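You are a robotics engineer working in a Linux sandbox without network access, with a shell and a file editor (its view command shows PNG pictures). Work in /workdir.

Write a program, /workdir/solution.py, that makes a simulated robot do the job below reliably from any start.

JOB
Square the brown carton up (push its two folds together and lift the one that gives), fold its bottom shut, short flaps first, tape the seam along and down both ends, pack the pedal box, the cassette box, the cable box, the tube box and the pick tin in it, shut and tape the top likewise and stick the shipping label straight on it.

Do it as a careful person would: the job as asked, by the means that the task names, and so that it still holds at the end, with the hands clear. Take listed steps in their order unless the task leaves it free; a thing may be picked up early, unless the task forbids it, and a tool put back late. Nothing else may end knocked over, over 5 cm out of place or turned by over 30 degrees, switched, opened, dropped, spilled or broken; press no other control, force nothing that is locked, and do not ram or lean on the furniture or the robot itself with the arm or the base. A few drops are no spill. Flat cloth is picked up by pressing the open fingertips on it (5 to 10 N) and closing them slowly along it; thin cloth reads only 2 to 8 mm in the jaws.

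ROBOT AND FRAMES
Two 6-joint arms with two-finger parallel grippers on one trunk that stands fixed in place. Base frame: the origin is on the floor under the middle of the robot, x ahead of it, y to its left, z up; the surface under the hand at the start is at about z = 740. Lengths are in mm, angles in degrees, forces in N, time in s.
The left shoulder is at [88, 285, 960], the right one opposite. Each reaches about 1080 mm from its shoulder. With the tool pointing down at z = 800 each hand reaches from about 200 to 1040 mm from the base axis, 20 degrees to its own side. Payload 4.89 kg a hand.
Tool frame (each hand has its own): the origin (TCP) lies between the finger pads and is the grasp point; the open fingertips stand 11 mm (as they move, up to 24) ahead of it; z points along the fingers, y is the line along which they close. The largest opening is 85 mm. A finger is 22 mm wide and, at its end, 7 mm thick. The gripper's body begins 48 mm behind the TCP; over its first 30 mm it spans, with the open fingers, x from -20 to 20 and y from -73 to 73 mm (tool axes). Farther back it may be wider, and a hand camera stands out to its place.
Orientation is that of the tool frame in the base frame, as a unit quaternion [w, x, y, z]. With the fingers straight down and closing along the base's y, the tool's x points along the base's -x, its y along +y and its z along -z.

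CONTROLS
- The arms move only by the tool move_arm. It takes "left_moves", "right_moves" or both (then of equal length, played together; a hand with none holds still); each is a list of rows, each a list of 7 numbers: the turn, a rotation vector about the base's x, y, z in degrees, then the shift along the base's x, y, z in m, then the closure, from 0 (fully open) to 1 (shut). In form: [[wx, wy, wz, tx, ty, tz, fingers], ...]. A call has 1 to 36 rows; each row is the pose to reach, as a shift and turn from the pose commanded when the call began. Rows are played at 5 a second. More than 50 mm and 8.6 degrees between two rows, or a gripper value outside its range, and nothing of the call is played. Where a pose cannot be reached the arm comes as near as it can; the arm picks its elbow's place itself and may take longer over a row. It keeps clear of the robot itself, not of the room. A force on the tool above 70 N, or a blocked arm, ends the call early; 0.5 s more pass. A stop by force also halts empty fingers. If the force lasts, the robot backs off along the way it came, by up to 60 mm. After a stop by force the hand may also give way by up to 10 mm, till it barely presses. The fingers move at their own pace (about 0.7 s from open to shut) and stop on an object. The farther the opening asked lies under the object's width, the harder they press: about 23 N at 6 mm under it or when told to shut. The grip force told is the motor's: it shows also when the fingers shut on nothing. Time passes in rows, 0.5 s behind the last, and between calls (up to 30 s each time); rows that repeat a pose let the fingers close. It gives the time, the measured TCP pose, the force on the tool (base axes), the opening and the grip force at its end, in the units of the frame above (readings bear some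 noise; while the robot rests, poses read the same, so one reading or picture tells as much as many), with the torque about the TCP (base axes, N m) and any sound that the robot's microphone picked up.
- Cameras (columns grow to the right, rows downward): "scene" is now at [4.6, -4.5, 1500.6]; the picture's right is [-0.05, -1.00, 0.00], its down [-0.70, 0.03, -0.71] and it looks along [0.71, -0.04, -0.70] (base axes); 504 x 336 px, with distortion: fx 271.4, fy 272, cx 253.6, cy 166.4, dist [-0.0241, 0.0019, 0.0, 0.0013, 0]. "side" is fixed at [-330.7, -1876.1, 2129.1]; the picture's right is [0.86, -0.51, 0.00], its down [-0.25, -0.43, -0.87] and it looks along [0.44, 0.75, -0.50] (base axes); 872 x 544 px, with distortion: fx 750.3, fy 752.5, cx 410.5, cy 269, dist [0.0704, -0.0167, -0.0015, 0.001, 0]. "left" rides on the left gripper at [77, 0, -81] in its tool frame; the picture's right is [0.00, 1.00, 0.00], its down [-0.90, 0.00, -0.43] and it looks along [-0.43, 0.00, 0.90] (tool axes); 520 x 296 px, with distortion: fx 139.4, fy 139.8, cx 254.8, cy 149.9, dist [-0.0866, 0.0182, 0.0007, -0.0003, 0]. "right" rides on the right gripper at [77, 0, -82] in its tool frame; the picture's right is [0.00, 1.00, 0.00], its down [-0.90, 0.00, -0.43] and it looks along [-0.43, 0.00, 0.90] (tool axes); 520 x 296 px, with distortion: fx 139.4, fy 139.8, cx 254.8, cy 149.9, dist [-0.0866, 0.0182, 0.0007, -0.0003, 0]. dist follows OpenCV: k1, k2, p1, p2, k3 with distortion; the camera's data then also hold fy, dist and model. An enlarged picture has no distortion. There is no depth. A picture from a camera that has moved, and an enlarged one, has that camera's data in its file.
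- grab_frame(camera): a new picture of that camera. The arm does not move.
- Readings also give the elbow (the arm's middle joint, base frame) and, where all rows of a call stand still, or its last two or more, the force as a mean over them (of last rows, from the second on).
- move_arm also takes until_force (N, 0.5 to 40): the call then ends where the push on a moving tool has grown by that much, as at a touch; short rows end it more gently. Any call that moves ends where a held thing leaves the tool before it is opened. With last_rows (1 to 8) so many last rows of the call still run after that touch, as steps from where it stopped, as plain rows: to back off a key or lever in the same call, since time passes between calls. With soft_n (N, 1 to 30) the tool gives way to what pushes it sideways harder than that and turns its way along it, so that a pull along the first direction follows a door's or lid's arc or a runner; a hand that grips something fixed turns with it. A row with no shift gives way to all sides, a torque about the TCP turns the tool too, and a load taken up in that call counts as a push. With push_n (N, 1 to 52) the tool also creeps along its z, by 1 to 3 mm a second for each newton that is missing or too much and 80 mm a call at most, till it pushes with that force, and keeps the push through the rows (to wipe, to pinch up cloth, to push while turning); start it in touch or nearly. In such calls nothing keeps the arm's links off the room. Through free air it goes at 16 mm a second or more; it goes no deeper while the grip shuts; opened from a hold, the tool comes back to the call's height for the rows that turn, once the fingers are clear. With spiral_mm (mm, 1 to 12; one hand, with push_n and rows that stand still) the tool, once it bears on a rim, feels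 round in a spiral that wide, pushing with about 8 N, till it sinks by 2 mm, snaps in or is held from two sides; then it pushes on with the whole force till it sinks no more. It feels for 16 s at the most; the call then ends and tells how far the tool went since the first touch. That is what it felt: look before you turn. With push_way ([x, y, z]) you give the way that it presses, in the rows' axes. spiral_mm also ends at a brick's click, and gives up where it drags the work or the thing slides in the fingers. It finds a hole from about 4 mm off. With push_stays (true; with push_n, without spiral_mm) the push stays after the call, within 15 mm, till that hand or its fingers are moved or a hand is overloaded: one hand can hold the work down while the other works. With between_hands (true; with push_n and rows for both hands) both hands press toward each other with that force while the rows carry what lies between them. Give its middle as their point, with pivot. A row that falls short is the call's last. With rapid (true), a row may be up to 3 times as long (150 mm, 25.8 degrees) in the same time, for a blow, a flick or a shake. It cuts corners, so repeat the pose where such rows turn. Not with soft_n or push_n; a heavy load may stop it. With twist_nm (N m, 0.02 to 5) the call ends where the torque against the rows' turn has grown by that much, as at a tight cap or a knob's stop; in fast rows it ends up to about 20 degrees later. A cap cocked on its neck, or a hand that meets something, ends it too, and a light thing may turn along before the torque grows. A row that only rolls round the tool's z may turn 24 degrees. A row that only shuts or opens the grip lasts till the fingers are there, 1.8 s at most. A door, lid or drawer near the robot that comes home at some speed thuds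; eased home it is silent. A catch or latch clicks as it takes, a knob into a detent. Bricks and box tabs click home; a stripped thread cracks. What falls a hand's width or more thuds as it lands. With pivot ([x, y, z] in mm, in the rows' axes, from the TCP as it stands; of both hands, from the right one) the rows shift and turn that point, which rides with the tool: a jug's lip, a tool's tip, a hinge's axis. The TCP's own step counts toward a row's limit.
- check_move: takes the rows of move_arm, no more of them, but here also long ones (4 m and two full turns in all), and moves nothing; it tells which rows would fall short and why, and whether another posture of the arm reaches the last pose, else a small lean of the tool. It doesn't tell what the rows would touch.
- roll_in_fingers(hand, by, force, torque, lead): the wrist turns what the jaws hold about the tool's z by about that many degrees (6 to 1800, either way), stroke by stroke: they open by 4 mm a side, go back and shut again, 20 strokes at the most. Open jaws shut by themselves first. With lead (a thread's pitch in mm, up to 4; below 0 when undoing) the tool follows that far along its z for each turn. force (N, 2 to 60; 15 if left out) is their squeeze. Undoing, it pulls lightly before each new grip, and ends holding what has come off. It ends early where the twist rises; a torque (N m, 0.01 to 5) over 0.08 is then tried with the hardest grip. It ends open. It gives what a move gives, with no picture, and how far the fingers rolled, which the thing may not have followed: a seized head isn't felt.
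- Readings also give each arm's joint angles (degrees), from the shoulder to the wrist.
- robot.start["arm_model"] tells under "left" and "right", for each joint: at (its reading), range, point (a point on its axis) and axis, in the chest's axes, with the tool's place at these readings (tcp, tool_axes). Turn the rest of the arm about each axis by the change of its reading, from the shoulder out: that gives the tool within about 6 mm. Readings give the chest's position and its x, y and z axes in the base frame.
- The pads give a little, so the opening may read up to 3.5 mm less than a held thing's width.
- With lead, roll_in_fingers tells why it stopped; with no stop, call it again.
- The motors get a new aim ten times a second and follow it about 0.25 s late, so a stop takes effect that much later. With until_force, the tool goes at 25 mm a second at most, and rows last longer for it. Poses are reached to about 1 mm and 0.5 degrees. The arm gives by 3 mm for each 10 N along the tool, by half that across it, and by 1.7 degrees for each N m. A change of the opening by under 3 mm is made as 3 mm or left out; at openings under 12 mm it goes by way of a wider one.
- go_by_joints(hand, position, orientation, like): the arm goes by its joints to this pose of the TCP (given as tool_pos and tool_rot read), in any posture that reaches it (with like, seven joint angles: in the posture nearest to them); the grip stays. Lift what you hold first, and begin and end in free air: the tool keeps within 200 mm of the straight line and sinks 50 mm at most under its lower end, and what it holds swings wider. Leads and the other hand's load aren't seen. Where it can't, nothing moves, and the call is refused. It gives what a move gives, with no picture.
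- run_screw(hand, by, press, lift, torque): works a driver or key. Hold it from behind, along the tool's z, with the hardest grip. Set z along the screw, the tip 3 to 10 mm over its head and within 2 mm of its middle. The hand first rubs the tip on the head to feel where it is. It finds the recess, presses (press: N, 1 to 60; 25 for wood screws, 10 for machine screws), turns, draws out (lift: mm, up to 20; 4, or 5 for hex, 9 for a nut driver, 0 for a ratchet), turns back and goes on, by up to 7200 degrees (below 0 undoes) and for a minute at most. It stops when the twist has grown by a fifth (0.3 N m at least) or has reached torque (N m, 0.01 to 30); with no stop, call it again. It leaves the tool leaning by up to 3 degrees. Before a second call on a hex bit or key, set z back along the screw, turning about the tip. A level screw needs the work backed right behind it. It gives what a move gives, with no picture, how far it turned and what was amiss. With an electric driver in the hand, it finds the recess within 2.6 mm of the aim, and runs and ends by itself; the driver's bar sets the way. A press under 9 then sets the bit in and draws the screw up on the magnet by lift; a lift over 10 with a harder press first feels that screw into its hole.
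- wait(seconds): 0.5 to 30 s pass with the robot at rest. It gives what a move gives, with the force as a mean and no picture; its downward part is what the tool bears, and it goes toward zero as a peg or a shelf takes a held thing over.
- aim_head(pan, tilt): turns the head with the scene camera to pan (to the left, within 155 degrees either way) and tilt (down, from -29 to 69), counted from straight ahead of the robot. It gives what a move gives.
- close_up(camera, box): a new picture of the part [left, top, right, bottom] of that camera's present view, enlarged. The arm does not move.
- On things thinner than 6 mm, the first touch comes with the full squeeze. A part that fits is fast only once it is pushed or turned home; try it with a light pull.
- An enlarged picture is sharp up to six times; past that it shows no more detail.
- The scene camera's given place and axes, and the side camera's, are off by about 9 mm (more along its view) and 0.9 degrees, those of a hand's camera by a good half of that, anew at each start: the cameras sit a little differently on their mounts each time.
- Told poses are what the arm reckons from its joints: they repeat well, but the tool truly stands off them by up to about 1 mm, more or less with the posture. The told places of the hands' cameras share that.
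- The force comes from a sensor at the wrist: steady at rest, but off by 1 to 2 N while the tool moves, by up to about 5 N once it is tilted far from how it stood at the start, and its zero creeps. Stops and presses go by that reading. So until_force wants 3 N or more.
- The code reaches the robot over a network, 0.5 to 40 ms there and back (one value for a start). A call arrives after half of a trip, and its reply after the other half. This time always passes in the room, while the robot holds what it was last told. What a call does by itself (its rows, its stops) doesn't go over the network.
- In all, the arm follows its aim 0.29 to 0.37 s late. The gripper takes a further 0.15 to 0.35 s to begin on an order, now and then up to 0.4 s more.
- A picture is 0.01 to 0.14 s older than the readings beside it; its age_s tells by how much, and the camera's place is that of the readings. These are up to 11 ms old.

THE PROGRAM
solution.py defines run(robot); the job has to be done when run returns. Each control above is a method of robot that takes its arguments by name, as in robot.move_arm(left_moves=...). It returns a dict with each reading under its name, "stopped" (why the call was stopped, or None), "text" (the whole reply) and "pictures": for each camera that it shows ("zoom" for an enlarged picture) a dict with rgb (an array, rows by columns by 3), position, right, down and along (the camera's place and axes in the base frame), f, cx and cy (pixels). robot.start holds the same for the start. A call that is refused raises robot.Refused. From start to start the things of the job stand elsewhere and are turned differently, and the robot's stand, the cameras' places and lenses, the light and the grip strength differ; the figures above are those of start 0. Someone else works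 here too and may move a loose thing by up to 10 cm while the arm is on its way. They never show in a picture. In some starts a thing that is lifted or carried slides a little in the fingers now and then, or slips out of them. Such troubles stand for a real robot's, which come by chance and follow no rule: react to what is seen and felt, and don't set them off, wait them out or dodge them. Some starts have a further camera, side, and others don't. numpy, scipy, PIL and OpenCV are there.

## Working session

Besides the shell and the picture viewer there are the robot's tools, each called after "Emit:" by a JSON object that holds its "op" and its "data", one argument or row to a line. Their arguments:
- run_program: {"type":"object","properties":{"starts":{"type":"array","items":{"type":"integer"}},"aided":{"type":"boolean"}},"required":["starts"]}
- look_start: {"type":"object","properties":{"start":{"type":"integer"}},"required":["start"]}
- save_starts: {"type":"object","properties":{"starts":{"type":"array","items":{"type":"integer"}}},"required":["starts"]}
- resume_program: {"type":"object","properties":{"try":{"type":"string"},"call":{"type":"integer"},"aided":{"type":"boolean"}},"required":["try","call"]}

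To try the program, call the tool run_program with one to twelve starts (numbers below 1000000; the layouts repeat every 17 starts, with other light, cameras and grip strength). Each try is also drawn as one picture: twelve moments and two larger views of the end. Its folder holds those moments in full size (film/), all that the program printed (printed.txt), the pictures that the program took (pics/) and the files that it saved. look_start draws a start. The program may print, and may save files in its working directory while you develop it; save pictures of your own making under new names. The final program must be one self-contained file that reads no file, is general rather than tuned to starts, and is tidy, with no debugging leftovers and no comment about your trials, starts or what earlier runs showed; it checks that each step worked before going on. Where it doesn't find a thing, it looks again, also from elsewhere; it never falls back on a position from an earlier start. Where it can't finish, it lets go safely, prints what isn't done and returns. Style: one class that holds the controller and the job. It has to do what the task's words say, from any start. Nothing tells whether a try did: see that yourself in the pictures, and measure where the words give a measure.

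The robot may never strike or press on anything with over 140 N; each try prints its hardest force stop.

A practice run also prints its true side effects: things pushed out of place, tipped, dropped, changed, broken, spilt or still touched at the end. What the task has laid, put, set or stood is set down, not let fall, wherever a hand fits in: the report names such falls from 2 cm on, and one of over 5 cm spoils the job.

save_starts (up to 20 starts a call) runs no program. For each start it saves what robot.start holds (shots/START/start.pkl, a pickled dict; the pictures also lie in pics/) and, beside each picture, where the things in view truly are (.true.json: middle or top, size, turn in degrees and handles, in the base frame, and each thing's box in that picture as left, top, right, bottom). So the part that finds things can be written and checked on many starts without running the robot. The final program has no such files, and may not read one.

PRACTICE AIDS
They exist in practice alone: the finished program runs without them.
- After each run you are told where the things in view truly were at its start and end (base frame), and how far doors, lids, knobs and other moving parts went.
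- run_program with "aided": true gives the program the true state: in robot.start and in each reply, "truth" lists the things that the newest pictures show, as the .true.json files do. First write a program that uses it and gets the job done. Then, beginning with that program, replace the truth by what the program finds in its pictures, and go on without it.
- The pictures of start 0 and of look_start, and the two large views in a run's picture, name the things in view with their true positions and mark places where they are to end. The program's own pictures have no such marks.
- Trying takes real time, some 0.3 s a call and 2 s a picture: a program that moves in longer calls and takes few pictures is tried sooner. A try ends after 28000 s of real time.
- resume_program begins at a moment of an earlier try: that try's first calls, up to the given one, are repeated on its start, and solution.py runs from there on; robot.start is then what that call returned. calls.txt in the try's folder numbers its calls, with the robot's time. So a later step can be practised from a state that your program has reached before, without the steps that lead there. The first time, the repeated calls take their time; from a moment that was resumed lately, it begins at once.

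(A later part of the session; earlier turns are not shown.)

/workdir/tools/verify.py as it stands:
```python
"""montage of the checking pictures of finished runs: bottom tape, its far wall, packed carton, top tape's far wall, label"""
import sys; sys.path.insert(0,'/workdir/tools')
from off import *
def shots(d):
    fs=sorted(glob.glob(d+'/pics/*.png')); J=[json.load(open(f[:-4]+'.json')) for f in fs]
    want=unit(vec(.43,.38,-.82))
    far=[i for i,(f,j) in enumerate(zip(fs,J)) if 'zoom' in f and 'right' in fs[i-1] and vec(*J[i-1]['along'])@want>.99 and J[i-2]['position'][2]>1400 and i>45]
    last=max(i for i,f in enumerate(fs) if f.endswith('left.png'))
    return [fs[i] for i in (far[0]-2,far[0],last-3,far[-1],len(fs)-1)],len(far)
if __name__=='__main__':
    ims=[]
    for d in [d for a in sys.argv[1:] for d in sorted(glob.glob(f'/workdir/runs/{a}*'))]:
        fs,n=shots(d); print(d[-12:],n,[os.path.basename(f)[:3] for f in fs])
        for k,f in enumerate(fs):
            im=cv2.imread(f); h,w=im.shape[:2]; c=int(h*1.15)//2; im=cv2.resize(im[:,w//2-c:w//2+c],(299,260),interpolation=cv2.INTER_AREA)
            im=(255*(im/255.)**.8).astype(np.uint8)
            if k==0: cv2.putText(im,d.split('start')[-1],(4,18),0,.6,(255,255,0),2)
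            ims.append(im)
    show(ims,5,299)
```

Emit:
{"op": "run_program", "data": {
  "starts": [102,103,104,105,106,107,108,109,110,111]
}}

```text
start 102: the program ran to its end; ended at 785 s after 468 calls; force stops 0; side effects: none; picture: runs/108_start102/film.png
truly, at the start (base frame, mm): brown carton middle [763.0, 57.0, 742.0], turned -93.0 degrees; pedal box middle [830.0, 388.0, 764.0], turned -84.0 degrees; brown carton inside top [718.0, 59.0, 818.0], turned -93.0 degrees; cassette box middle [740.0, 383.0, 780.0], turned -89.0 degrees; cable box middle [645.0, 387.0, 759.0], turned -83.0 degrees; tube box middle [807.0, 275.0, 762.0], turned 1.0 degrees; pick tin middle [667.0, 273.0, 755.0], turned 7.0 degrees; shipping label middle [735.0, -451.0, 815.0], turned -74.0 degrees; brown carton back bottom flap middle [667.0, -89.0, 751.0], turned to 0.0 degrees (shut 90.0, open 0.0); brown carton back wall middle [756.0, -93.0, 751.0], turned to 178.0 degrees (shut 90.0, open 0.0); brown carton front bottom flap middle [674.0, 61.0, 742.0], turned to 0.0 degrees (shut 90.0, open 0.0); brown carton left bottom flap middle [680.0, 96.0, 748.0], turned to 0.0 degrees (shut 90.0, open 0.0); red tape gun middle [756.0, -267.0, 769.0], turned -5.0 degrees; brown carton left wall middle [765.0, 92.0, 748.0], turned to 2.0 degrees (shut 90.0, open 0.0); brown carton back top flap middle [845.0, -97.0, 751.0], turned to 0.0 degrees (shut 90.0, open 0.0); white order tray middle [738.0, 343.0, 746.0], turned -87.0 degrees
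truly, at the end (base frame, mm): brown carton middle [758.0, 43.0, 792.0], turned -42.0 degrees; pedal box middle [665.0, 28.0, 767.0], turned 48.0 degrees; brown carton inside top [707.0, -14.0, 748.0], turned -42.0 degrees; cassette box middle [772.0, -68.0, 783.0], turned 48.0 degrees; cable box middle [732.0, -24.0, 761.0], turned 48.0 degrees; tube box middle [665.0, 31.0, 805.0], turned 48.0 degrees; pick tin middle [732.0, -29.0, 787.0], turned 49.0 degrees; shipping label middle [677.0, -36.0, 845.0], turned 49.0 degrees; label feeder middle [732.0, -452.0, 777.0], turned -73.0 degrees; white order tray middle [738.0, 343.0, 746.0], turned -87.0 degrees
truly, parts that move: brown carton back bottom flap turns from 90 (shut) to 0 (open) degrees: 0 at the start, 0 to 90.3 on the way, 90 at the end; brown carton back wall turns from 90 (shut) to 0 (open) degrees: 178 at the start, 87.1 to 178 on the way, 92.3 at the end; brown carton front bottom flap turns from 90 (shut) to 0 (open) degrees: 0 at the start, 0 to 90.3 on the way, 90 at the end; brown carton left bottom flap turns from 90 (shut) to 0 (open) degrees: 0 at the start, 0 to 98.5 on the way, 89.7 at the end; brown carton left wall turns from 90 (shut) to 0 (open) degrees: 2 at the start, 2 to 92.9 on the way, 87.7 at the end; brown carton back top flap turns from 90 (shut) to 0 (open) degrees: 0 at the start, -38 to 90.3 on the way, 90.2 at the end; brown carton left top flap turns from 90 (shut) to 0 (open) degrees: 0 at the start, 0 to 97.9 on the way, 89.9 at the end; brown carton front top flap turns from 90 (shut) to 0 (open) degrees: 0 at the start, 0 to 90.3 on the way, 90.2 at the end
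The carton is packed, taped and labelled.

start 103: the program ran to its end; ended at 884 s after 549 calls; force stops 0; side effects: none; picture: runs/108_start103/film.png
truly, at the start (base frame, mm): brown carton middle [791.0, 60.0, 742.0], turned -48.0 degrees; pedal box middle [873.0, 433.0, 764.0], turned -88.0 degrees; brown carton inside top [758.0, 30.0, 818.0], turned -48.0 degrees; cassette box middle [783.0, 434.0, 780.0], turned -93.0 degrees; cable box middle [688.0, 445.0, 759.0], turned -87.0 degrees; tube box middle [842.0, 322.0, 762.0], turned -3.0 degrees; pick tin middle [702.0, 330.0, 755.0], turned 3.0 degrees; shipping label middle [843.0, -477.0, 815.0], turned -79.0 degrees; white order tray middle [778.0, 394.0, 746.0], turned -91.0 degrees; brown carton left bottom flap middle [704.0, 29.0, 748.0], turned to 0.0 degrees (shut 90.0, open 0.0); brown carton front bottom flap middle [725.0, 1.0, 742.0], turned to 0.0 degrees (shut 90.0, open 0.0); brown carton left wall middle [768.0, 86.0, 748.0], turned to 2.0 degrees (shut 90.0, open 0.0); brown carton back bottom flap middle [825.0, -111.0, 751.0], turned to 0.0 degrees (shut 90.0, open 0.0); red tape gun middle [754.0, -297.0, 769.0], turned 0.0 degrees
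truly, at the end (base frame, mm): brown carton middle [758.0, 47.0, 792.0], turned -42.0 degrees; pedal box middle [667.0, 33.0, 767.0], turned 49.0 degrees; brown carton inside top [707.0, -11.0, 748.0], turned -42.0 degrees; cassette box middle [772.0, -63.0, 783.0], turned -131.0 degrees; cable box middle [732.0, -17.0, 761.0], turned 48.0 degrees; tube box middle [661.0, 37.0, 805.0], turned 48.0 degrees; pick tin middle [730.0, -23.0, 787.0], turned 49.0 degrees; shipping label middle [679.0, -32.0, 845.0], turned 49.0 degrees; label feeder middle [842.0, -477.0, 777.0], turned -80.0 degrees; white order tray middle [778.0, 394.0, 746.0], turned -91.0 degrees; red tape gun middle [753.0, -294.0, 769.0], turned 0.0 degrees
truly, parts that move: brown carton left bottom flap turns from 90 (shut) to 0 (open) degrees: 0 at the start, 0 to 99 on the way, 89.7 at the end; brown carton front bottom flap turns from 90 (shut) to 0 (open) degrees: 0 at the start, -0.8 to 90.3 on the way, 90 at the end; brown carton left wall turns from 90 (shut) to 0 (open) degrees: 2 at the start, 2 to 92.7 on the way, 87.5 at the end; brown carton back bottom flap turns from 90 (shut) to 0 (open) degrees: 0 at the start, 0 to 90.3 on the way, 90 at the end; brown carton left top flap turns from 90 (shut) to 0 (open) degrees: 0 at the start, 0 to 98.1 on the way, 89.8 at the end; brown carton front top flap turns from 90 (shut) to 0 (open) degrees: 0 at the start, 0 to 90.3 on the way, 90.2 at the end; brown carton right bottom flap turns from 90 (shut) to 0 (open) degrees: -0 at the start, -0 to 97.5 on the way, 89.7 at the end; brown carton back wall turns from 90 (shut) to 0 (open) degrees: 178 at the start, 87.3 to 178 on the way, 92.5 at the end
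Trying again: the pick tin is not in the fingers.
The carton is packed, taped and labelled.

start 104: the program ran to its end; ended at 780 s after 468 calls; force stops 0; side effects: none; picture: runs/108_start104/film.png
truly, at the start (base frame, mm): brown carton middle [759.0, 91.0, 742.0], turned -72.0 degrees; pedal box middle [907.0, 403.0, 764.0], turned -99.0 degrees; brown carton inside top [716.0, 77.0, 818.0], turned -72.0 degrees; cassette box middle [819.0, 421.0, 780.0], turned -104.0 degrees; cable box middle [728.0, 450.0, 759.0], turned -98.0 degrees; tube box middle [855.0, 299.0, 762.0], turned -14.0 degrees; pick tin middle [719.0, 335.0, 755.0], turned -8.0 degrees; shipping label middle [805.0, -429.0, 815.0], turned -99.0 degrees; brown carton back bottom flap middle [722.0, -79.0, 751.0], turned to 0.0 degrees (shut 90.0, open 0.0); brown carton front bottom flap middle [674.0, 63.0, 742.0], turned to 0.0 degrees (shut 90.0, open 0.0); white order tray middle [806.0, 383.0, 746.0], turned -102.0 degrees; brown carton left bottom flap middle [667.0, 98.0, 748.0], turned to 0.0 degrees (shut 90.0, open 0.0); brown carton back wall middle [806.0, -51.0, 751.0], turned to 178.0 degrees (shut 90.0, open 0.0); brown carton left wall middle [748.0, 124.0, 748.0], turned to 2.0 degrees (shut 90.0, open 0.0); red tape gun middle [786.0, -229.0, 769.0], turned -11.0 degrees
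truly, at the end (base frame, mm): brown carton middle [765.0, 55.0, 792.0], turned -40.0 degrees; pedal box middle [674.0, 38.0, 767.0], turned -129.0 degrees; brown carton inside top [716.0, -4.0, 748.0], turned -40.0 degrees; cassette box middle [787.0, -51.0, 783.0], turned -130.0 degrees; cable box middle [747.0, -10.0, 761.0], turned -129.0 degrees; tube box middle [675.0, 42.0, 805.0], turned 50.0 degrees; pick tin middle [746.0, -16.0, 787.0], turned 51.0 degrees; shipping label middle [689.0, -29.0, 845.0], turned 51.0 degrees; label feeder middle [803.0, -428.0, 777.0], turned -98.0 degrees; white order tray middle [806.0, 383.0, 746.0], turned -102.0 degrees
truly, parts that move: brown carton back bottom flap turns from 90 (shut) to 0 (open) degrees: 0 at the start, -0.1 to 90.3 on the way, 90 at the end; brown carton front bottom flap turns from 90 (shut) to 0 (open) degrees: 0 at the start, -0.3 to 90.3 on the way, 90 at the end; brown carton left bottom flap turns from 90 (shut) to 0 (open) degrees: 0 at the start, 0 to 98.1 on the way, 89.7 at the end; brown carton back wall turns from 90 (shut) to 0 (open) degrees: 178 at the start, 84.9 to 178 on the way, 92.5 at the end; brown carton left wall turns from 90 (shut) to 0 (open) degrees: 2 at the start, 2 to 95.1 on the way, 87.5 at the end; brown carton left top flap turns from 90 (shut) to 0 (open) degrees: 0 at the start, 0 to 98.2 on the way, 89.9 at the end; brown carton front top flap turns from 90 (shut) to 0 (open) degrees: 0 at the start, -0.1 to 90.3 on the way, 90.2 at the end; brown carton right bottom flap turns from 90 (shut) to 0 (open) degrees: -0 at the start, -0 to 98.8 on the way, 89.7 at the end
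The carton is packed, taped and labelled.

start 105: the program ran to its end; ended at 809 s after 493 calls; force stops 0; side effects: none; picture: runs/108_start105/film.png
truly, at the start (base frame, mm): brown carton middle [777.0, 44.0, 742.0], turned -92.0 degrees; pedal box middle [839.0, 334.0, 764.0], turned -88.0 degrees; brown carton inside top [732.0, 46.0, 818.0], turned -92.0 degrees; cassette box middle [749.0, 335.0, 780.0], turned -93.0 degrees; cable box middle [654.0, 346.0, 759.0], turned -87.0 degrees; tube box middle [808.0, 223.0, 762.0], turned -3.0 degrees; pick tin middle [668.0, 231.0, 755.0], turned 3.0 degrees; shipping label middle [872.0, -531.0, 815.0], turned -81.0 degrees; white order tray middle [744.0, 295.0, 746.0], turned -91.0 degrees; brown carton back bottom flap middle [682.0, -102.0, 751.0], turned to 0.0 degrees (shut 90.0, open 0.0); red tape gun middle [739.0, -324.0, 769.0], turned 14.0 degrees; brown carton back wall middle [771.0, -106.0, 751.0], turned to 178.0 degrees (shut 90.0, open 0.0)
truly, at the end (base frame, mm): brown carton middle [759.0, 44.0, 792.0], turned -42.0 degrees; pedal box middle [667.0, 31.0, 767.0], turned 48.0 degrees; brown carton inside top [707.0, -12.0, 748.0], turned -42.0 degrees; cassette box middle [775.0, -64.0, 783.0], turned -133.0 degrees; cable box middle [734.0, -21.0, 761.0], turned 47.0 degrees; tube box middle [667.0, 35.0, 805.0], turned 48.0 degrees; pick tin middle [735.0, -25.0, 787.0], turned 48.0 degrees; shipping label middle [679.0, -34.0, 845.0], turned 48.0 degrees; label feeder middle [870.0, -531.0, 777.0], turned -81.0 degrees; red tape gun middle [737.0, -319.0, 769.0], turned 14.0 degrees; white order tray middle [744.0, 295.0, 746.0], turned -91.0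 degrees
truly, parts that move: brown carton back bottom flap turns from 90 (shut) to 0 (open) degrees: 0 at the start, 0 to 90.3 on the way, 90 at the end; brown carton back wall turns from 90 (shut) to 0 (open) degrees: 178 at the start, 88.6 to 178 on the way, 92.5 at the end; brown carton left bottom flap turns from 90 (shut) to 0 (open) degrees: 0 at the start, 0 to 98.3 on the way, 89.7 at the end; brown carton left wall turns from 90 (shut) to 0 (open) degrees: 2 at the start, 2 to 91.4 on the way, 87.5 at the end; brown carton front bottom flap turns from 90 (shut) to 0 (open) degrees: 0 at the start, -1.2 to 90.3 on the way, 90 at the end; brown carton left top flap turns from 90 (shut) to 0 (open) degrees: 0 at the start, 0 to 97.8 on the way, 89.9 at the end; brown carton front top flap turns from 90 (shut) to 0 (open) degrees: 0 at the start, -0.2 to 90.3 on the way, 90.2 at the end; brown carton right bottom flap turns from 90 (shut) to 0 (open) degrees: -0 at the start, -0 to 97.2 on the way, 89.7 at the end
The carton is packed, taped and labelled.

start 106: the program ran to its end; ended at 898 s after 544 calls; force stops 0; side effects: none; picture: runs/108_start106/film.png
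truly, at the start (base frame, mm): brown carton middle [621.0, -77.0, 742.0], turned -19.0 degrees; pedal box middle [507.0, 300.0, 764.0], turned 84.0 degrees; brown carton inside top [606.0, -119.0, 818.0], turned -19.0 degrees; cassette box middle [596.0, 286.0, 780.0], turned 79.0 degrees; cable box middle [688.0, 262.0, 759.0], turned 85.0 degrees; tube box middle [554.0, 406.0, 762.0], turned 169.0 degrees; pick tin middle [691.0, 378.0, 755.0], turned 175.0 degrees; shipping label middle [645.0, -586.0, 815.0], turned -71.0 degrees; white order tray middle [607.0, 325.0, 746.0], turned 81.0 degrees; brown carton left bottom flap middle [559.0, -146.0, 748.0], turned to 0.0 degrees (shut 90.0, open 0.0); brown carton front bottom flap middle [591.0, -161.0, 742.0], turned to 0.0 degrees (shut 90.0, open 0.0); brown carton left wall middle [587.0, -66.0, 748.0], turned to 2.0 degrees (shut 90.0, open 0.0); brown carton left top flap middle [615.0, 15.0, 748.0], turned to 0.0 degrees (shut 90.0, open 0.0); brown carton front top flap middle [650.0, 7.0, 742.0], turned to 0.0 degrees (shut 90.0, open 0.0); brown carton back bottom flap middle [733.0, -211.0, 751.0], turned to 0.0 degrees (shut 90.0, open 0.0); brown carton back wall middle [762.0, -127.0, 751.0], turned to 178.0 degrees (shut 90.0, open 0.0)
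truly, at the end (base frame, mm): brown carton middle [759.0, 41.0, 792.0], turned -42.0 degrees; pedal box middle [667.0, 28.0, 767.0], turned 49.0 degrees; brown carton inside top [708.0, -16.0, 748.0], turned -42.0 degrees; cassette box middle [775.0, -69.0, 783.0], turned 48.0 degrees; cable box middle [739.0, -23.0, 761.0], turned 49.0 degrees; tube box middle [666.0, 30.0, 805.0], turned -132.0 degrees; pick tin middle [736.0, -29.0, 787.0], turned -131.0 degrees; shipping label middle [681.0, -39.0, 845.0], turned 48.0 degrees; label feeder middle [644.0, -586.0, 777.0], turned -71.0 degrees; red tape gun middle [651.0, -393.0, 769.0], turned 0.0 degrees; white order tray middle [607.0, 325.0, 746.0], turned 81.0 degrees
truly, parts that move: brown carton left bottom flap turns from 90 (shut) to 0 (open) degrees: 0 at the start, 0 to 98.6 on the way, 89.7 at the end; brown carton front bottom flap turns from 90 (shut) to 0 (open) degrees: 0 at the start, -1.4 to 90.3 on the way, 90 at the end; brown carton left wall turns from 90 (shut) to 0 (open) degrees: 2 at the start, 2 to 92.3 on the way, 87.7 at the end; brown carton left top flap turns from 90 (shut) to 0 (open) degrees: 0 at the start, 0 to 98.1 on the way, 89.9 at the end; brown carton front top flap turns from 90 (shut) to 0 (open) degrees: 0 at the start, -0.1 to 90.3 on the way, 90.2 at the end; brown carton back bottom flap turns from 90 (shut) to 0 (open) degrees: 0 at the start, 0 to 90.3 on the way, 90 at the end; brown carton back wall turns from 90 (shut) to 0 (open) degrees: 178 at the start, 87.7 to 178 on the way, 92.3 at the end; brown carton right bottom flap turns from 90 (shut) to 0 (open) degrees: -0 at the start, -0.1 to 97.9 on the way, 89.7 at the end
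Trying again: the tube box is not in the fingers.
The carton is packed, taped and labelled.

start 107: the program ran to its end; ended at 744 s after 456 calls; force stops 0; side effects: none; picture: runs/108_start107/film.png
truly, at the start (base frame, mm): brown carton middle [626.0, 8.0, 742.0], turned -80.0 degrees; pedal box middle [720.0, 401.0, 764.0], turned -78.0 degrees; brown carton inside top [582.0, 0.0, 818.0], turned -80.0 degrees; cassette box middle [631.0, 388.0, 780.0], turned -83.0 degrees; cable box middle [535.0, 383.0, 759.0], turned -77.0 degrees; tube box middle [707.0, 286.0, 762.0], turned 7.0 degrees; pick tin middle [568.0, 272.0, 755.0], turned 13.0 degrees; shipping label middle [686.0, -529.0, 815.0], turned -109.0 degrees; white order tray middle [632.0, 347.0, 746.0], turned -81.0 degrees; brown carton back bottom flap middle [566.0, -155.0, 751.0], turned to 0.0 degrees (shut 90.0, open 0.0); brown carton back wall middle [654.0, -139.0, 751.0], turned to 178.0 degrees (shut 90.0, open 0.0); red tape gun middle [649.0, -335.0, 769.0], turned -14.0 degrees; brown carton back top flap middle [741.0, -123.0, 751.0], turned to 0.0 degrees (shut 90.0, open 0.0); brown carton front bottom flap middle [539.0, -8.0, 742.0], turned to 0.0 degrees (shut 90.0, open 0.0); brown carton left bottom flap middle [536.0, 27.0, 748.0], turned to 0.0 degrees (shut 90.0, open 0.0); brown carton left wall middle [620.0, 43.0, 748.0], turned to 2.0 degrees (shut 90.0, open 0.0)
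truly, at the end (base frame, mm): brown carton middle [761.0, 45.0, 792.0], turned -42.0 degrees; pedal box middle [669.0, 34.0, 767.0], turned 49.0 degrees; brown carton inside top [710.0, -12.0, 748.0], turned -42.0 degrees; cassette box middle [777.0, -64.0, 783.0], turned 48.0 degrees; cable box middle [738.0, -20.0, 761.0], turned 48.0 degrees; tube box middle [665.0, 35.0, 805.0], turned 48.0 degrees; pick tin middle [736.0, -26.0, 787.0], turned 48.0 degrees; shipping label middle [681.0, -37.0, 845.0], turned 48.0 degrees; label feeder middle [684.0, -529.0, 777.0], turned -109.0 degrees; red tape gun middle [651.0, -337.0, 769.0], turned -14.0 degrees; white order tray middle [632.0, 347.0, 746.0], turned -81.0 degrees
truly, parts that move: brown carton back bottom flap turns from 90 (shut) to 0 (open) degrees: 0 at the start, 0 to 90.3 on the way, 90 at the end; brown carton back wall turns from 90 (shut) to 0 (open) degrees: 178 at the start, 88.2 to 178 on the way, 92.4 at the end; brown carton back top flap turns from 90 (shut) to 0 (open) degrees: 0 at the start, -38.5 to 90.3 on the way, 90.2 at the end; brown carton front bottom flap turns from 90 (shut) to 0 (open) degrees: 0 at the start, -1.2 to 90.3 on the way, 90 at the end; brown carton left bottom flap turns from 90 (shut) to 0 (open) degrees: 0 at the start, 0 to 98.9 on the way, 89.7 at the end; brown carton left wall turns from 90 (shut) to 0 (open) degrees: 2 at the start, 2 to 91.8 on the way, 87.6 at the end; brown carton left top flap turns from 90 (shut) to 0 (open) degrees: 0 at the start, 0 to 97.7 on the way, 89.9 at the end; brown carton front top flap turns from 90 (shut) to 0 (open) degrees: 0 at the start, 0 to 90.3 on the way, 90.2 at the end
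The carton is packed, taped and labelled.

start 108: the program ran to its end; ended at 838 s after 488 calls; force stops 0; side effects: none; picture: runs/108_start108/film.png
truly, at the start (base frame, mm): pedal box middle [823.0, 439.0, 764.0], turned -84.0 degrees; brown carton inside top [602.0, 55.0, 818.0], turned -71.0 degrees; cassette box middle [733.0, 435.0, 780.0], turned -89.0 degrees; cable box middle [637.0, 440.0, 759.0], turned -83.0 degrees; tube box middle [798.0, 326.0, 762.0], turned 1.0 degrees; pick tin middle [658.0, 326.0, 755.0], turned 7.0 degrees; shipping label middle [697.0, -521.0, 815.0], turned -63.0 degrees; brown carton back bottom flap middle [608.0, -102.0, 751.0], turned to 0.0 degrees (shut 90.0, open 0.0); brown carton right bottom flap middle [623.0, -134.0, 744.0], turned to -0.0 degrees (shut 90.0, open 0.0); brown carton back wall middle [692.0, -73.0, 751.0], turned to 178.0 degrees (shut 90.0, open 0.0); brown carton front bottom flap middle [560.0, 40.0, 742.0], turned to 0.0 degrees (shut 90.0, open 0.0); brown carton left bottom flap middle [552.0, 75.0, 748.0], turned to 0.0 degrees (shut 90.0, open 0.0); white order tray middle [730.0, 395.0, 746.0], turned -87.0 degrees; brown carton right wall middle [703.0, -107.0, 744.0], turned to 2.0 degrees (shut 90.0, open 0.0); brown carton left wall middle [633.0, 102.0, 748.0], turned to 2.0 degrees (shut 90.0, open 0.0); brown carton back top flap middle [776.0, -45.0, 751.0], turned to 0.0 degrees (shut 90.0, open 0.0)
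truly, at the end (base frame, mm): brown carton middle [759.0, 45.0, 792.0], turned -42.0 degrees; pedal box middle [667.0, 31.0, 767.0], turned 48.0 degrees; brown carton inside top [707.0, -11.0, 748.0], turned -42.0 degrees; cassette box middle [773.0, -64.0, 783.0], turned -132.0 degrees; cable box middle [733.0, -24.0, 761.0], turned 49.0 degrees; tube box middle [665.0, 38.0, 805.0], turned 48.0 degrees; pick tin middle [734.0, -21.0, 787.0], turned 49.0 degrees; shipping label middle [680.0, -34.0, 845.0], turned 48.0 degrees; label feeder middle [694.0, -522.0, 777.0], turned -63.0 degrees; white order tray middle [730.0, 395.0, 746.0], turned -87.0 degrees; red tape gun middle [682.0, -305.0, 769.0], turned 7.0 degrees
truly, parts that move: brown carton back bottom flap turns from 90 (shut) to 0 (open) degrees: 0 at the start, 0 to 90.3 on the way, 90 at the end; brown carton right bottom flap turns from 90 (shut) to 0 (open) degrees: -0 at the start, -0 to 98.3 on the way, 89.7 at the end; brown carton back wall turns from 90 (shut) to 0 (open) degrees: 178 at the start, 88 to 178 on the way, 92.5 at the end; brown carton front bottom flap turns from 90 (shut) to 0 (open) degrees: 0 at the start, -1.3 to 90.3 on the way, 90 at the end; brown carton left bottom flap turns from 90 (shut) to 0 (open) degrees: 0 at the start, 0 to 98.4 on the way, 89.7 at the end; brown carton right wall turns from 90 (shut) to 0 (open) degrees: 2 at the start, 2 to 92 on the way, 87.5 at the end; brown carton left wall turns from 90 (shut) to 0 (open) degrees: 2 at the start, 2 to 92 on the way, 87.5 at the end; brown carton back top flap turns from 90 (shut) to 0 (open) degrees: 0 at the start, -38.6 to 90.3 on the way, 90.2 at the end
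The carton is packed, taped and labelled.

start 109: the program ran to its end; ended at 888 s after 534 calls; force stops 0; side effects: none; picture: runs/108_start109/film.png
truly, at the start (base frame, mm): pedal box middle [796.0, 305.0, 764.0], turned -90.0 degrees; brown carton inside top [644.0, 12.0, 818.0], turned -89.0 degrees; cassette box middle [706.0, 309.0, 780.0], turned -95.0 degrees; cable box middle [612.0, 323.0, 759.0], turned -89.0 degrees; tube box middle [761.0, 194.0, 762.0], turned -5.0 degrees; pick tin middle [621.0, 208.0, 755.0], turned 1.0 degrees; shipping label middle [786.0, -491.0, 815.0], turned -91.0 degrees; brown carton back bottom flap middle [602.0, -139.0, 751.0], turned to 0.0 degrees (shut 90.0, open 0.0); brown carton right bottom flap middle [607.0, -174.0, 744.0], turned to -0.0 degrees (shut 90.0, open 0.0); brown carton back wall middle [691.0, -137.0, 751.0], turned to 178.0 degrees (shut 90.0, open 0.0); red tape gun middle [668.0, -316.0, 769.0], turned -2.0 degrees; brown carton front bottom flap middle [599.0, 11.0, 742.0], turned to 0.0 degrees (shut 90.0, open 0.0); brown carton right top flap middle [776.0, -171.0, 744.0], turned to -0.0 degrees (shut 90.0, open 0.0); brown carton left bottom flap middle [603.0, 46.0, 748.0], turned to 0.0 degrees (shut 90.0, open 0.0); brown carton back top flap middle [780.0, -135.0, 751.0], turned to 0.0 degrees (shut 90.0, open 0.0); white order tray middle [699.0, 269.0, 746.0], turned -93.0 degrees
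truly, at the end (base frame, mm): brown carton middle [756.0, 48.0, 792.0], turned -39.0 degrees; pedal box middle [666.0, 28.0, 767.0], turned 53.0 degrees; brown carton inside top [708.0, -11.0, 748.0], turned -39.0 degrees; cassette box middle [780.0, -58.0, 783.0], turned -128.0 degrees; cable box middle [737.0, -19.0, 761.0], turned 52.0 degrees; tube box middle [666.0, 35.0, 805.0], turned 50.0 degrees; pick tin middle [735.0, -23.0, 787.0], turned 51.0 degrees; shipping label middle [681.0, -35.0, 845.0], turned 51.0 degrees; label feeder middle [785.0, -491.0, 777.0], turned -91.0 degrees; red tape gun middle [668.0, -341.0, 769.0], turned -3.0 degrees; white order tray middle [699.0, 269.0, 746.0], turned -93.0 degrees
truly, parts that move: brown carton back bottom flap turns from 90 (shut) to 0 (open) degrees: 0 at the start, 0 to 90.3 on the way, 90 at the end; brown carton right bottom flap turns from 90 (shut) to 0 (open) degrees: -0 at the start, -0 to 97.4 on the way, 89.7 at the end; brown carton back wall turns from 90 (shut) to 0 (open) degrees: 178 at the start, 88.5 to 178 on the way, 92.4 at the end; brown carton front bottom flap turns from 90 (shut) to 0 (open) degrees: 0 at the start, -1.1 to 90.3 on the way, 90 at the end; brown carton right top flap turns from 90 (shut) to 0 (open) degrees: -0 at the start, -0 to 98 on the way, 89.9 at the end; brown carton left bottom flap turns from 90 (shut) to 0 (open) degrees: 0 at the start, 0 to 99.4 on the way, 89.7 at the end; brown carton back top flap turns from 90 (shut) to 0 (open) degrees: 0 at the start, -38.3 to 90.3 on the way, 90.2 at the end; brown carton left wall turns from 90 (shut) to 0 (open) degrees: 2 at the start, 2 to 91.6 on the way, 87.6 at the end
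The carton is packed, taped and labelled.

start 110: the program ran to its end; ended at 977 s after 605 calls; force stops 0; side effects: none; picture: runs/108_start110/film.png
truly, at the start (base frame, mm): pedal box middle [934.0, 326.0, 764.0], turned -105.0 degrees; brown carton inside top [761.0, -47.0, 818.0], turned 9.0 degrees; cassette box middle [848.0, 353.0, 780.0], turned -110.0 degrees; cable box middle [761.0, 392.0, 759.0], turned -104.0 degrees; tube box middle [871.0, 228.0, 762.0], turned -20.0 degrees; pick tin middle [740.0, 278.0, 755.0], turned -14.0 degrees; shipping label middle [787.0, -559.0, 815.0], turned -115.0 degrees; brown carton left bottom flap middle [732.0, -92.0, 748.0], turned to 0.0 degrees (shut 90.0, open 0.0); brown carton left wall middle [719.0, -8.0, 748.0], turned to 2.0 degrees (shut 90.0, open 0.0); brown carton front bottom flap middle [767.0, -90.0, 742.0], turned to 0.0 degrees (shut 90.0, open 0.0); brown carton left top flap middle [706.0, 76.0, 748.0], turned to 0.0 degrees (shut 90.0, open 0.0)
truly, at the end (base frame, mm): brown carton middle [767.0, 21.0, 792.0], turned -43.0 degrees; pedal box middle [676.0, 10.0, 767.0], turned -133.0 degrees; brown carton inside top [715.0, -35.0, 748.0], turned -43.0 degrees; cassette box middle [780.0, -89.0, 783.0], turned -133.0 degrees; cable box middle [679.0, 11.0, 802.0], turned 47.0 degrees; tube box middle [741.0, -52.0, 764.0], turned 49.0 degrees; pick tin middle [739.0, -45.0, 792.0], turned 50.0 degrees; shipping label middle [685.0, -57.0, 845.0], turned 48.0 degrees; label feeder middle [787.0, -559.0, 777.0], turned -114.0 degrees; red tape gun middle [785.0, -365.0, 769.0], turned -8.0 degrees
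truly, parts that move: brown carton left bottom flap turns from 90 (shut) to 0 (open) degrees: 0 at the start, 0 to 98.4 on the way, 89.7 at the end; brown carton left wall turns from 90 (shut) to 0 (open) degrees: 2 at the start, 2 to 94.4 on the way, 87.6 at the end; brown carton front bottom flap turns from 90 (shut) to 0 (open) degrees: 0 at the start, 0 to 90.3 on the way, 90 at the end; brown carton left top flap turns from 90 (shut) to 0 (open) degrees: 0 at the start, 0 to 98 on the way, 89.9 at the end; brown carton front top flap turns from 90 (shut) to 0 (open) degrees: 0 at the start, -0.2 to 90.3 on the way, 90.2 at the end; brown carton back top flap turns from 90 (shut) to 0 (open) degrees: 0 at the start, -37.9 to 90.3 on the way, 90.2 at the end; brown carton back wall turns from 90 (shut) to 0 (open) degrees: 178 at the start, 85.6 to 178 on the way, 92.4 at the end; brown carton right top flap turns from 90 (shut) to 0 (open) degrees: -0 at the start, -0 to 97.3 on the way, 89.9 at the end
Trying again: the cable box slipped out of the fingers.
Trying again: the pick tin is not in the fingers.
The carton is packed, taped and labelled.

start 111: the program ran to its end; ended at 771 s after 461 calls; force stops 0; side effects: none; picture: runs/108_start111/film.png
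truly, at the start (base frame, mm): brown carton middle [781.0, 174.0, 742.0], turned -97.0 degrees; pedal box middle [681.0, 445.0, 764.0], turned 91.0 degrees; brown carton inside top [737.0, 179.0, 818.0], turned -97.0 degrees; cassette box middle [771.0, 442.0, 780.0], turned 86.0 degrees; cable box middle [865.0, 428.0, 759.0], turned 92.0 degrees; tube box middle [715.0, 556.0, 762.0], turned 176.0 degrees; pick tin middle [855.0, 543.0, 755.0], turned -178.0 degrees; shipping label middle [838.0, -374.0, 815.0], turned -67.0 degrees; brown carton back bottom flap middle [674.0, 36.0, 751.0], turned to 0.0 degrees (shut 90.0, open 0.0); brown carton right bottom flap middle [674.0, 1.0, 744.0], turned to -0.0 degrees (shut 90.0, open 0.0); white order tray middle [777.0, 481.0, 746.0], turned 88.0 degrees; brown carton back wall middle [762.0, 25.0, 751.0], turned to 178.0 degrees (shut 90.0, open 0.0); brown carton front bottom flap middle [693.0, 185.0, 742.0], turned to 0.0 degrees (shut 90.0, open 0.0); red tape gun middle [786.0, -184.0, 769.0], turned -6.0 degrees; brown carton left bottom flap middle [701.0, 219.0, 748.0], turned to 0.0 degrees (shut 90.0, open 0.0); brown carton back top flap middle [851.0, 14.0, 751.0], turned to 0.0 degrees (shut 90.0, open 0.0)
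truly, at the end (base frame, mm): brown carton middle [771.0, 71.0, 792.0], turned -43.0 degrees; pedal box middle [683.0, 63.0, 767.0], turned -132.0 degrees; brown carton inside top [719.0, 15.0, 748.0], turned -43.0 degrees; cassette box middle [787.0, -35.0, 783.0], turned 47.0 degrees; cable box middle [743.0, 7.0, 761.0], turned -132.0 degrees; tube box middle [678.0, 68.0, 805.0], turned -133.0 degrees; pick tin middle [747.0, 8.0, 787.0], turned -132.0 degrees; shipping label middle [691.0, -6.0, 845.0], turned 48.0 degrees; white order tray middle [777.0, 481.0, 746.0], turned 88.0 degrees; label feeder middle [837.0, -374.0, 777.0], turned -66.0 degrees
truly, parts that move: brown carton back bottom flap turns from 90 (shut) to 0 (open) degrees: 0 at the start, 0 to 90.3 on the way, 90 at the end; brown carton right bottom flap turns from 90 (shut) to 0 (open) degrees: -0 at the start, -0 to 97.9 on the way, 89.7 at the end; brown carton back wall turns from 90 (shut) to 0 (open) degrees: 178 at the start, 85.8 to 178 on the way, 92.5 at the end; brown carton front bottom flap turns from 90 (shut) to 0 (open) degrees: 0 at the start, 0 to 90.3 on the way, 90 at the end; brown carton left bottom flap turns from 90 (shut) to 0 (open) degrees: 0 at the start, 0 to 98.3 on the way, 89.7 at the end; brown carton back top flap turns from 90 (shut) to 0 (open) degrees: 0 at the start, -38.4 to 90.3 on the way, 90.1 at the end; brown carton left wall turns from 90 (shut) to 0 (open) degrees: 2 at the start, 2 to 94.2 on the way, 87.5 at the end; brown carton left top flap turns from 90 (shut) to 0 (open) degrees: 0 at the start, 0 to 98.5 on the way, 89.8 at the end
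The carton is packed, taped and labelled.
```

```bash
cd /workdir && cp solution.py tmp/solution_108.py; rm -f tmp/m.png; python3 tools/verify.py '108_start10[2-6]' && cp tmp/m.png tmp/v1.png; rm -f tmp/m.png; python3 tools/verify.py '108_start10[7-9]' '108_start11' && cp tmp/m.png tmp/v2.png
```

```text
108_start102 2 ['214', '217', '394', '477', '518']
108_start103 2 ['231', '235', '461', '553', '602']
108_start104 2 ['202', '206', '387', '471', '516']
108_start105 2 ['212', '215', '402', '495', '544']
108_start106 2 ['223', '226', '457', '550', '599']
108_start107 2 ['202', '205', '383', '465', '505']
108_start108 2 ['208', '211', '398', '490', '539']
108_start109 2 ['247', '250', '444', '536', '585']
108_start110 2 ['235', '238', '513', '605', '658']
108_start111 2 ['201', '204', '386', '470', '509']
```

View /workdir/tmp/v1.png

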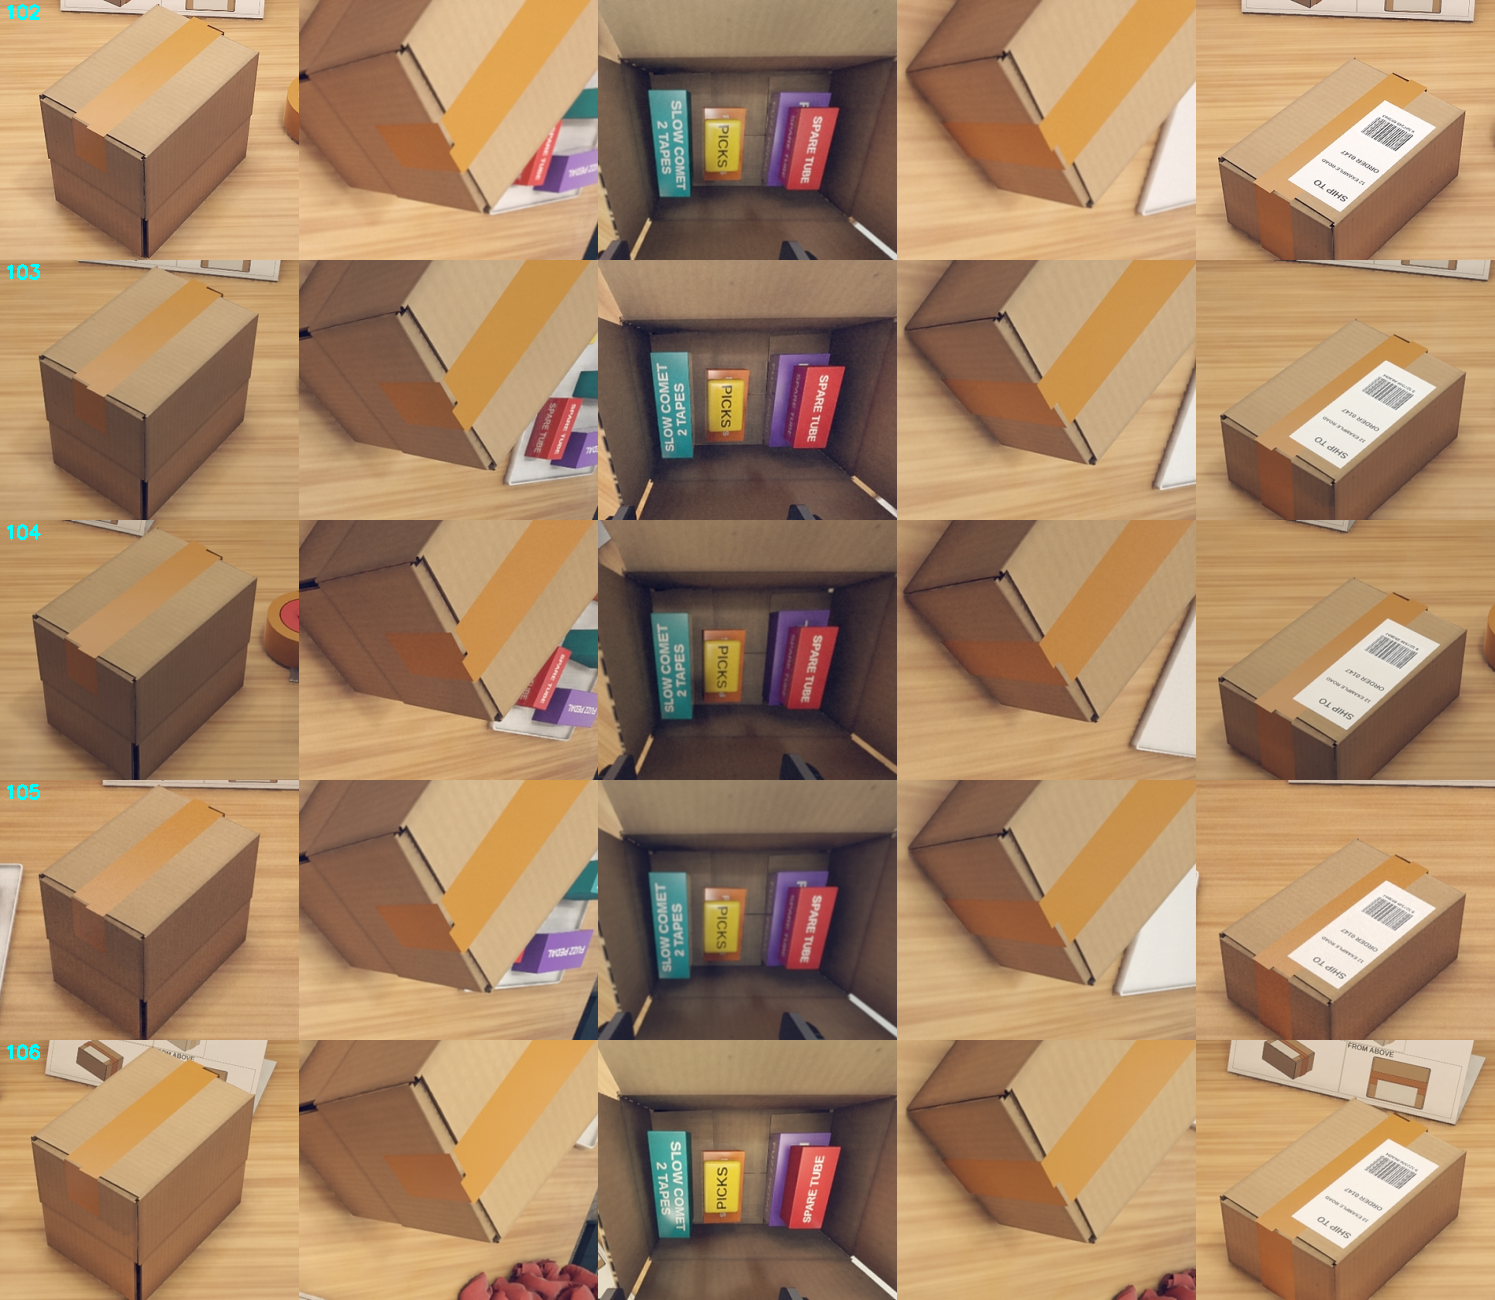

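View /workdir/tmp/v2.png

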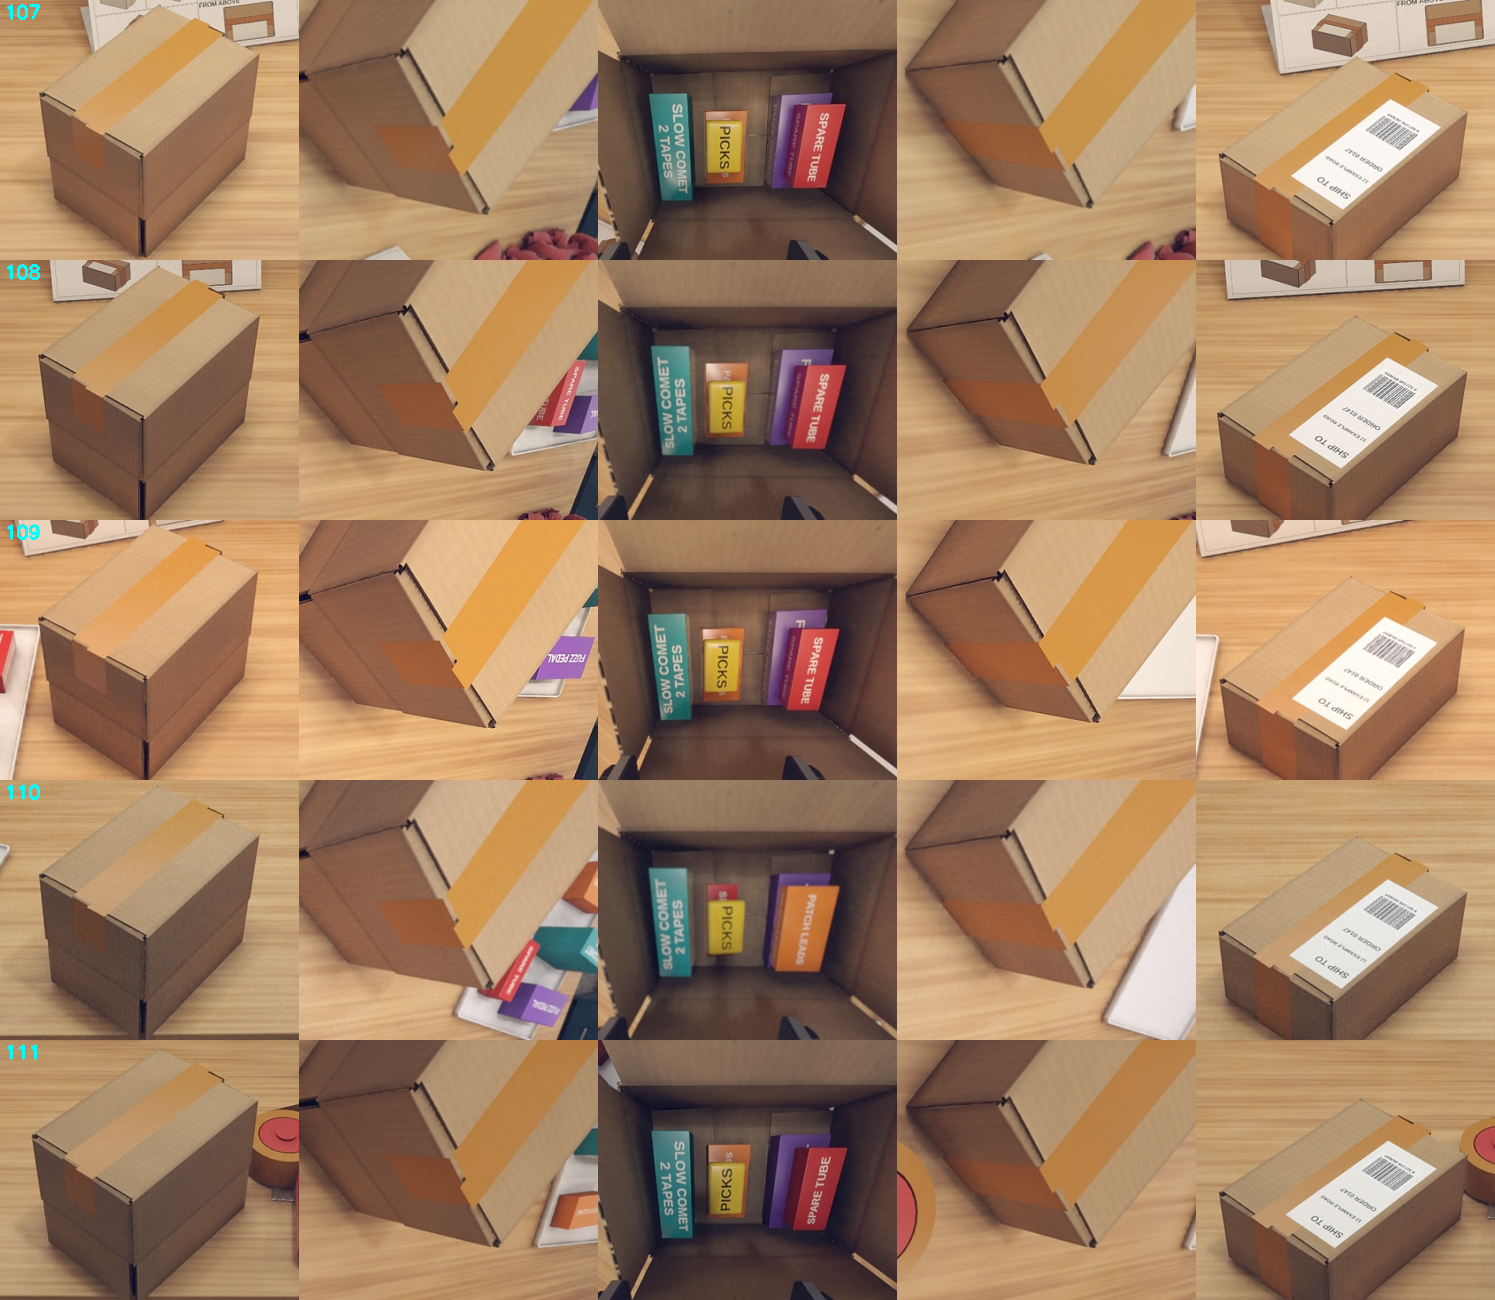

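```bash
cd /workdir && head -5 runs/108_start103/calls.txt; for s in 102 103 104 105 106 107 108 109 110 111; do echo == $s; grep -n -i -E "thud|left the tool|slip|stopp" runs/108_start$s/calls.txt | cut -c1-220 | head -12; done; sed -n 1,3p runs/108_start103/printed.txt
```

```text
1 1.6 s move_arm
2 4.8 s move_arm
3 5.9 s aim_head
4 5.9 s grab_frame
5 5.9 s close_up
== 102
== 103
== 104
== 105
== 106
== 107
== 108
== 109
== 110
== 111
Trying again: the pick tin is not in the fingers.
The carton is packed, taped and labelled.
```

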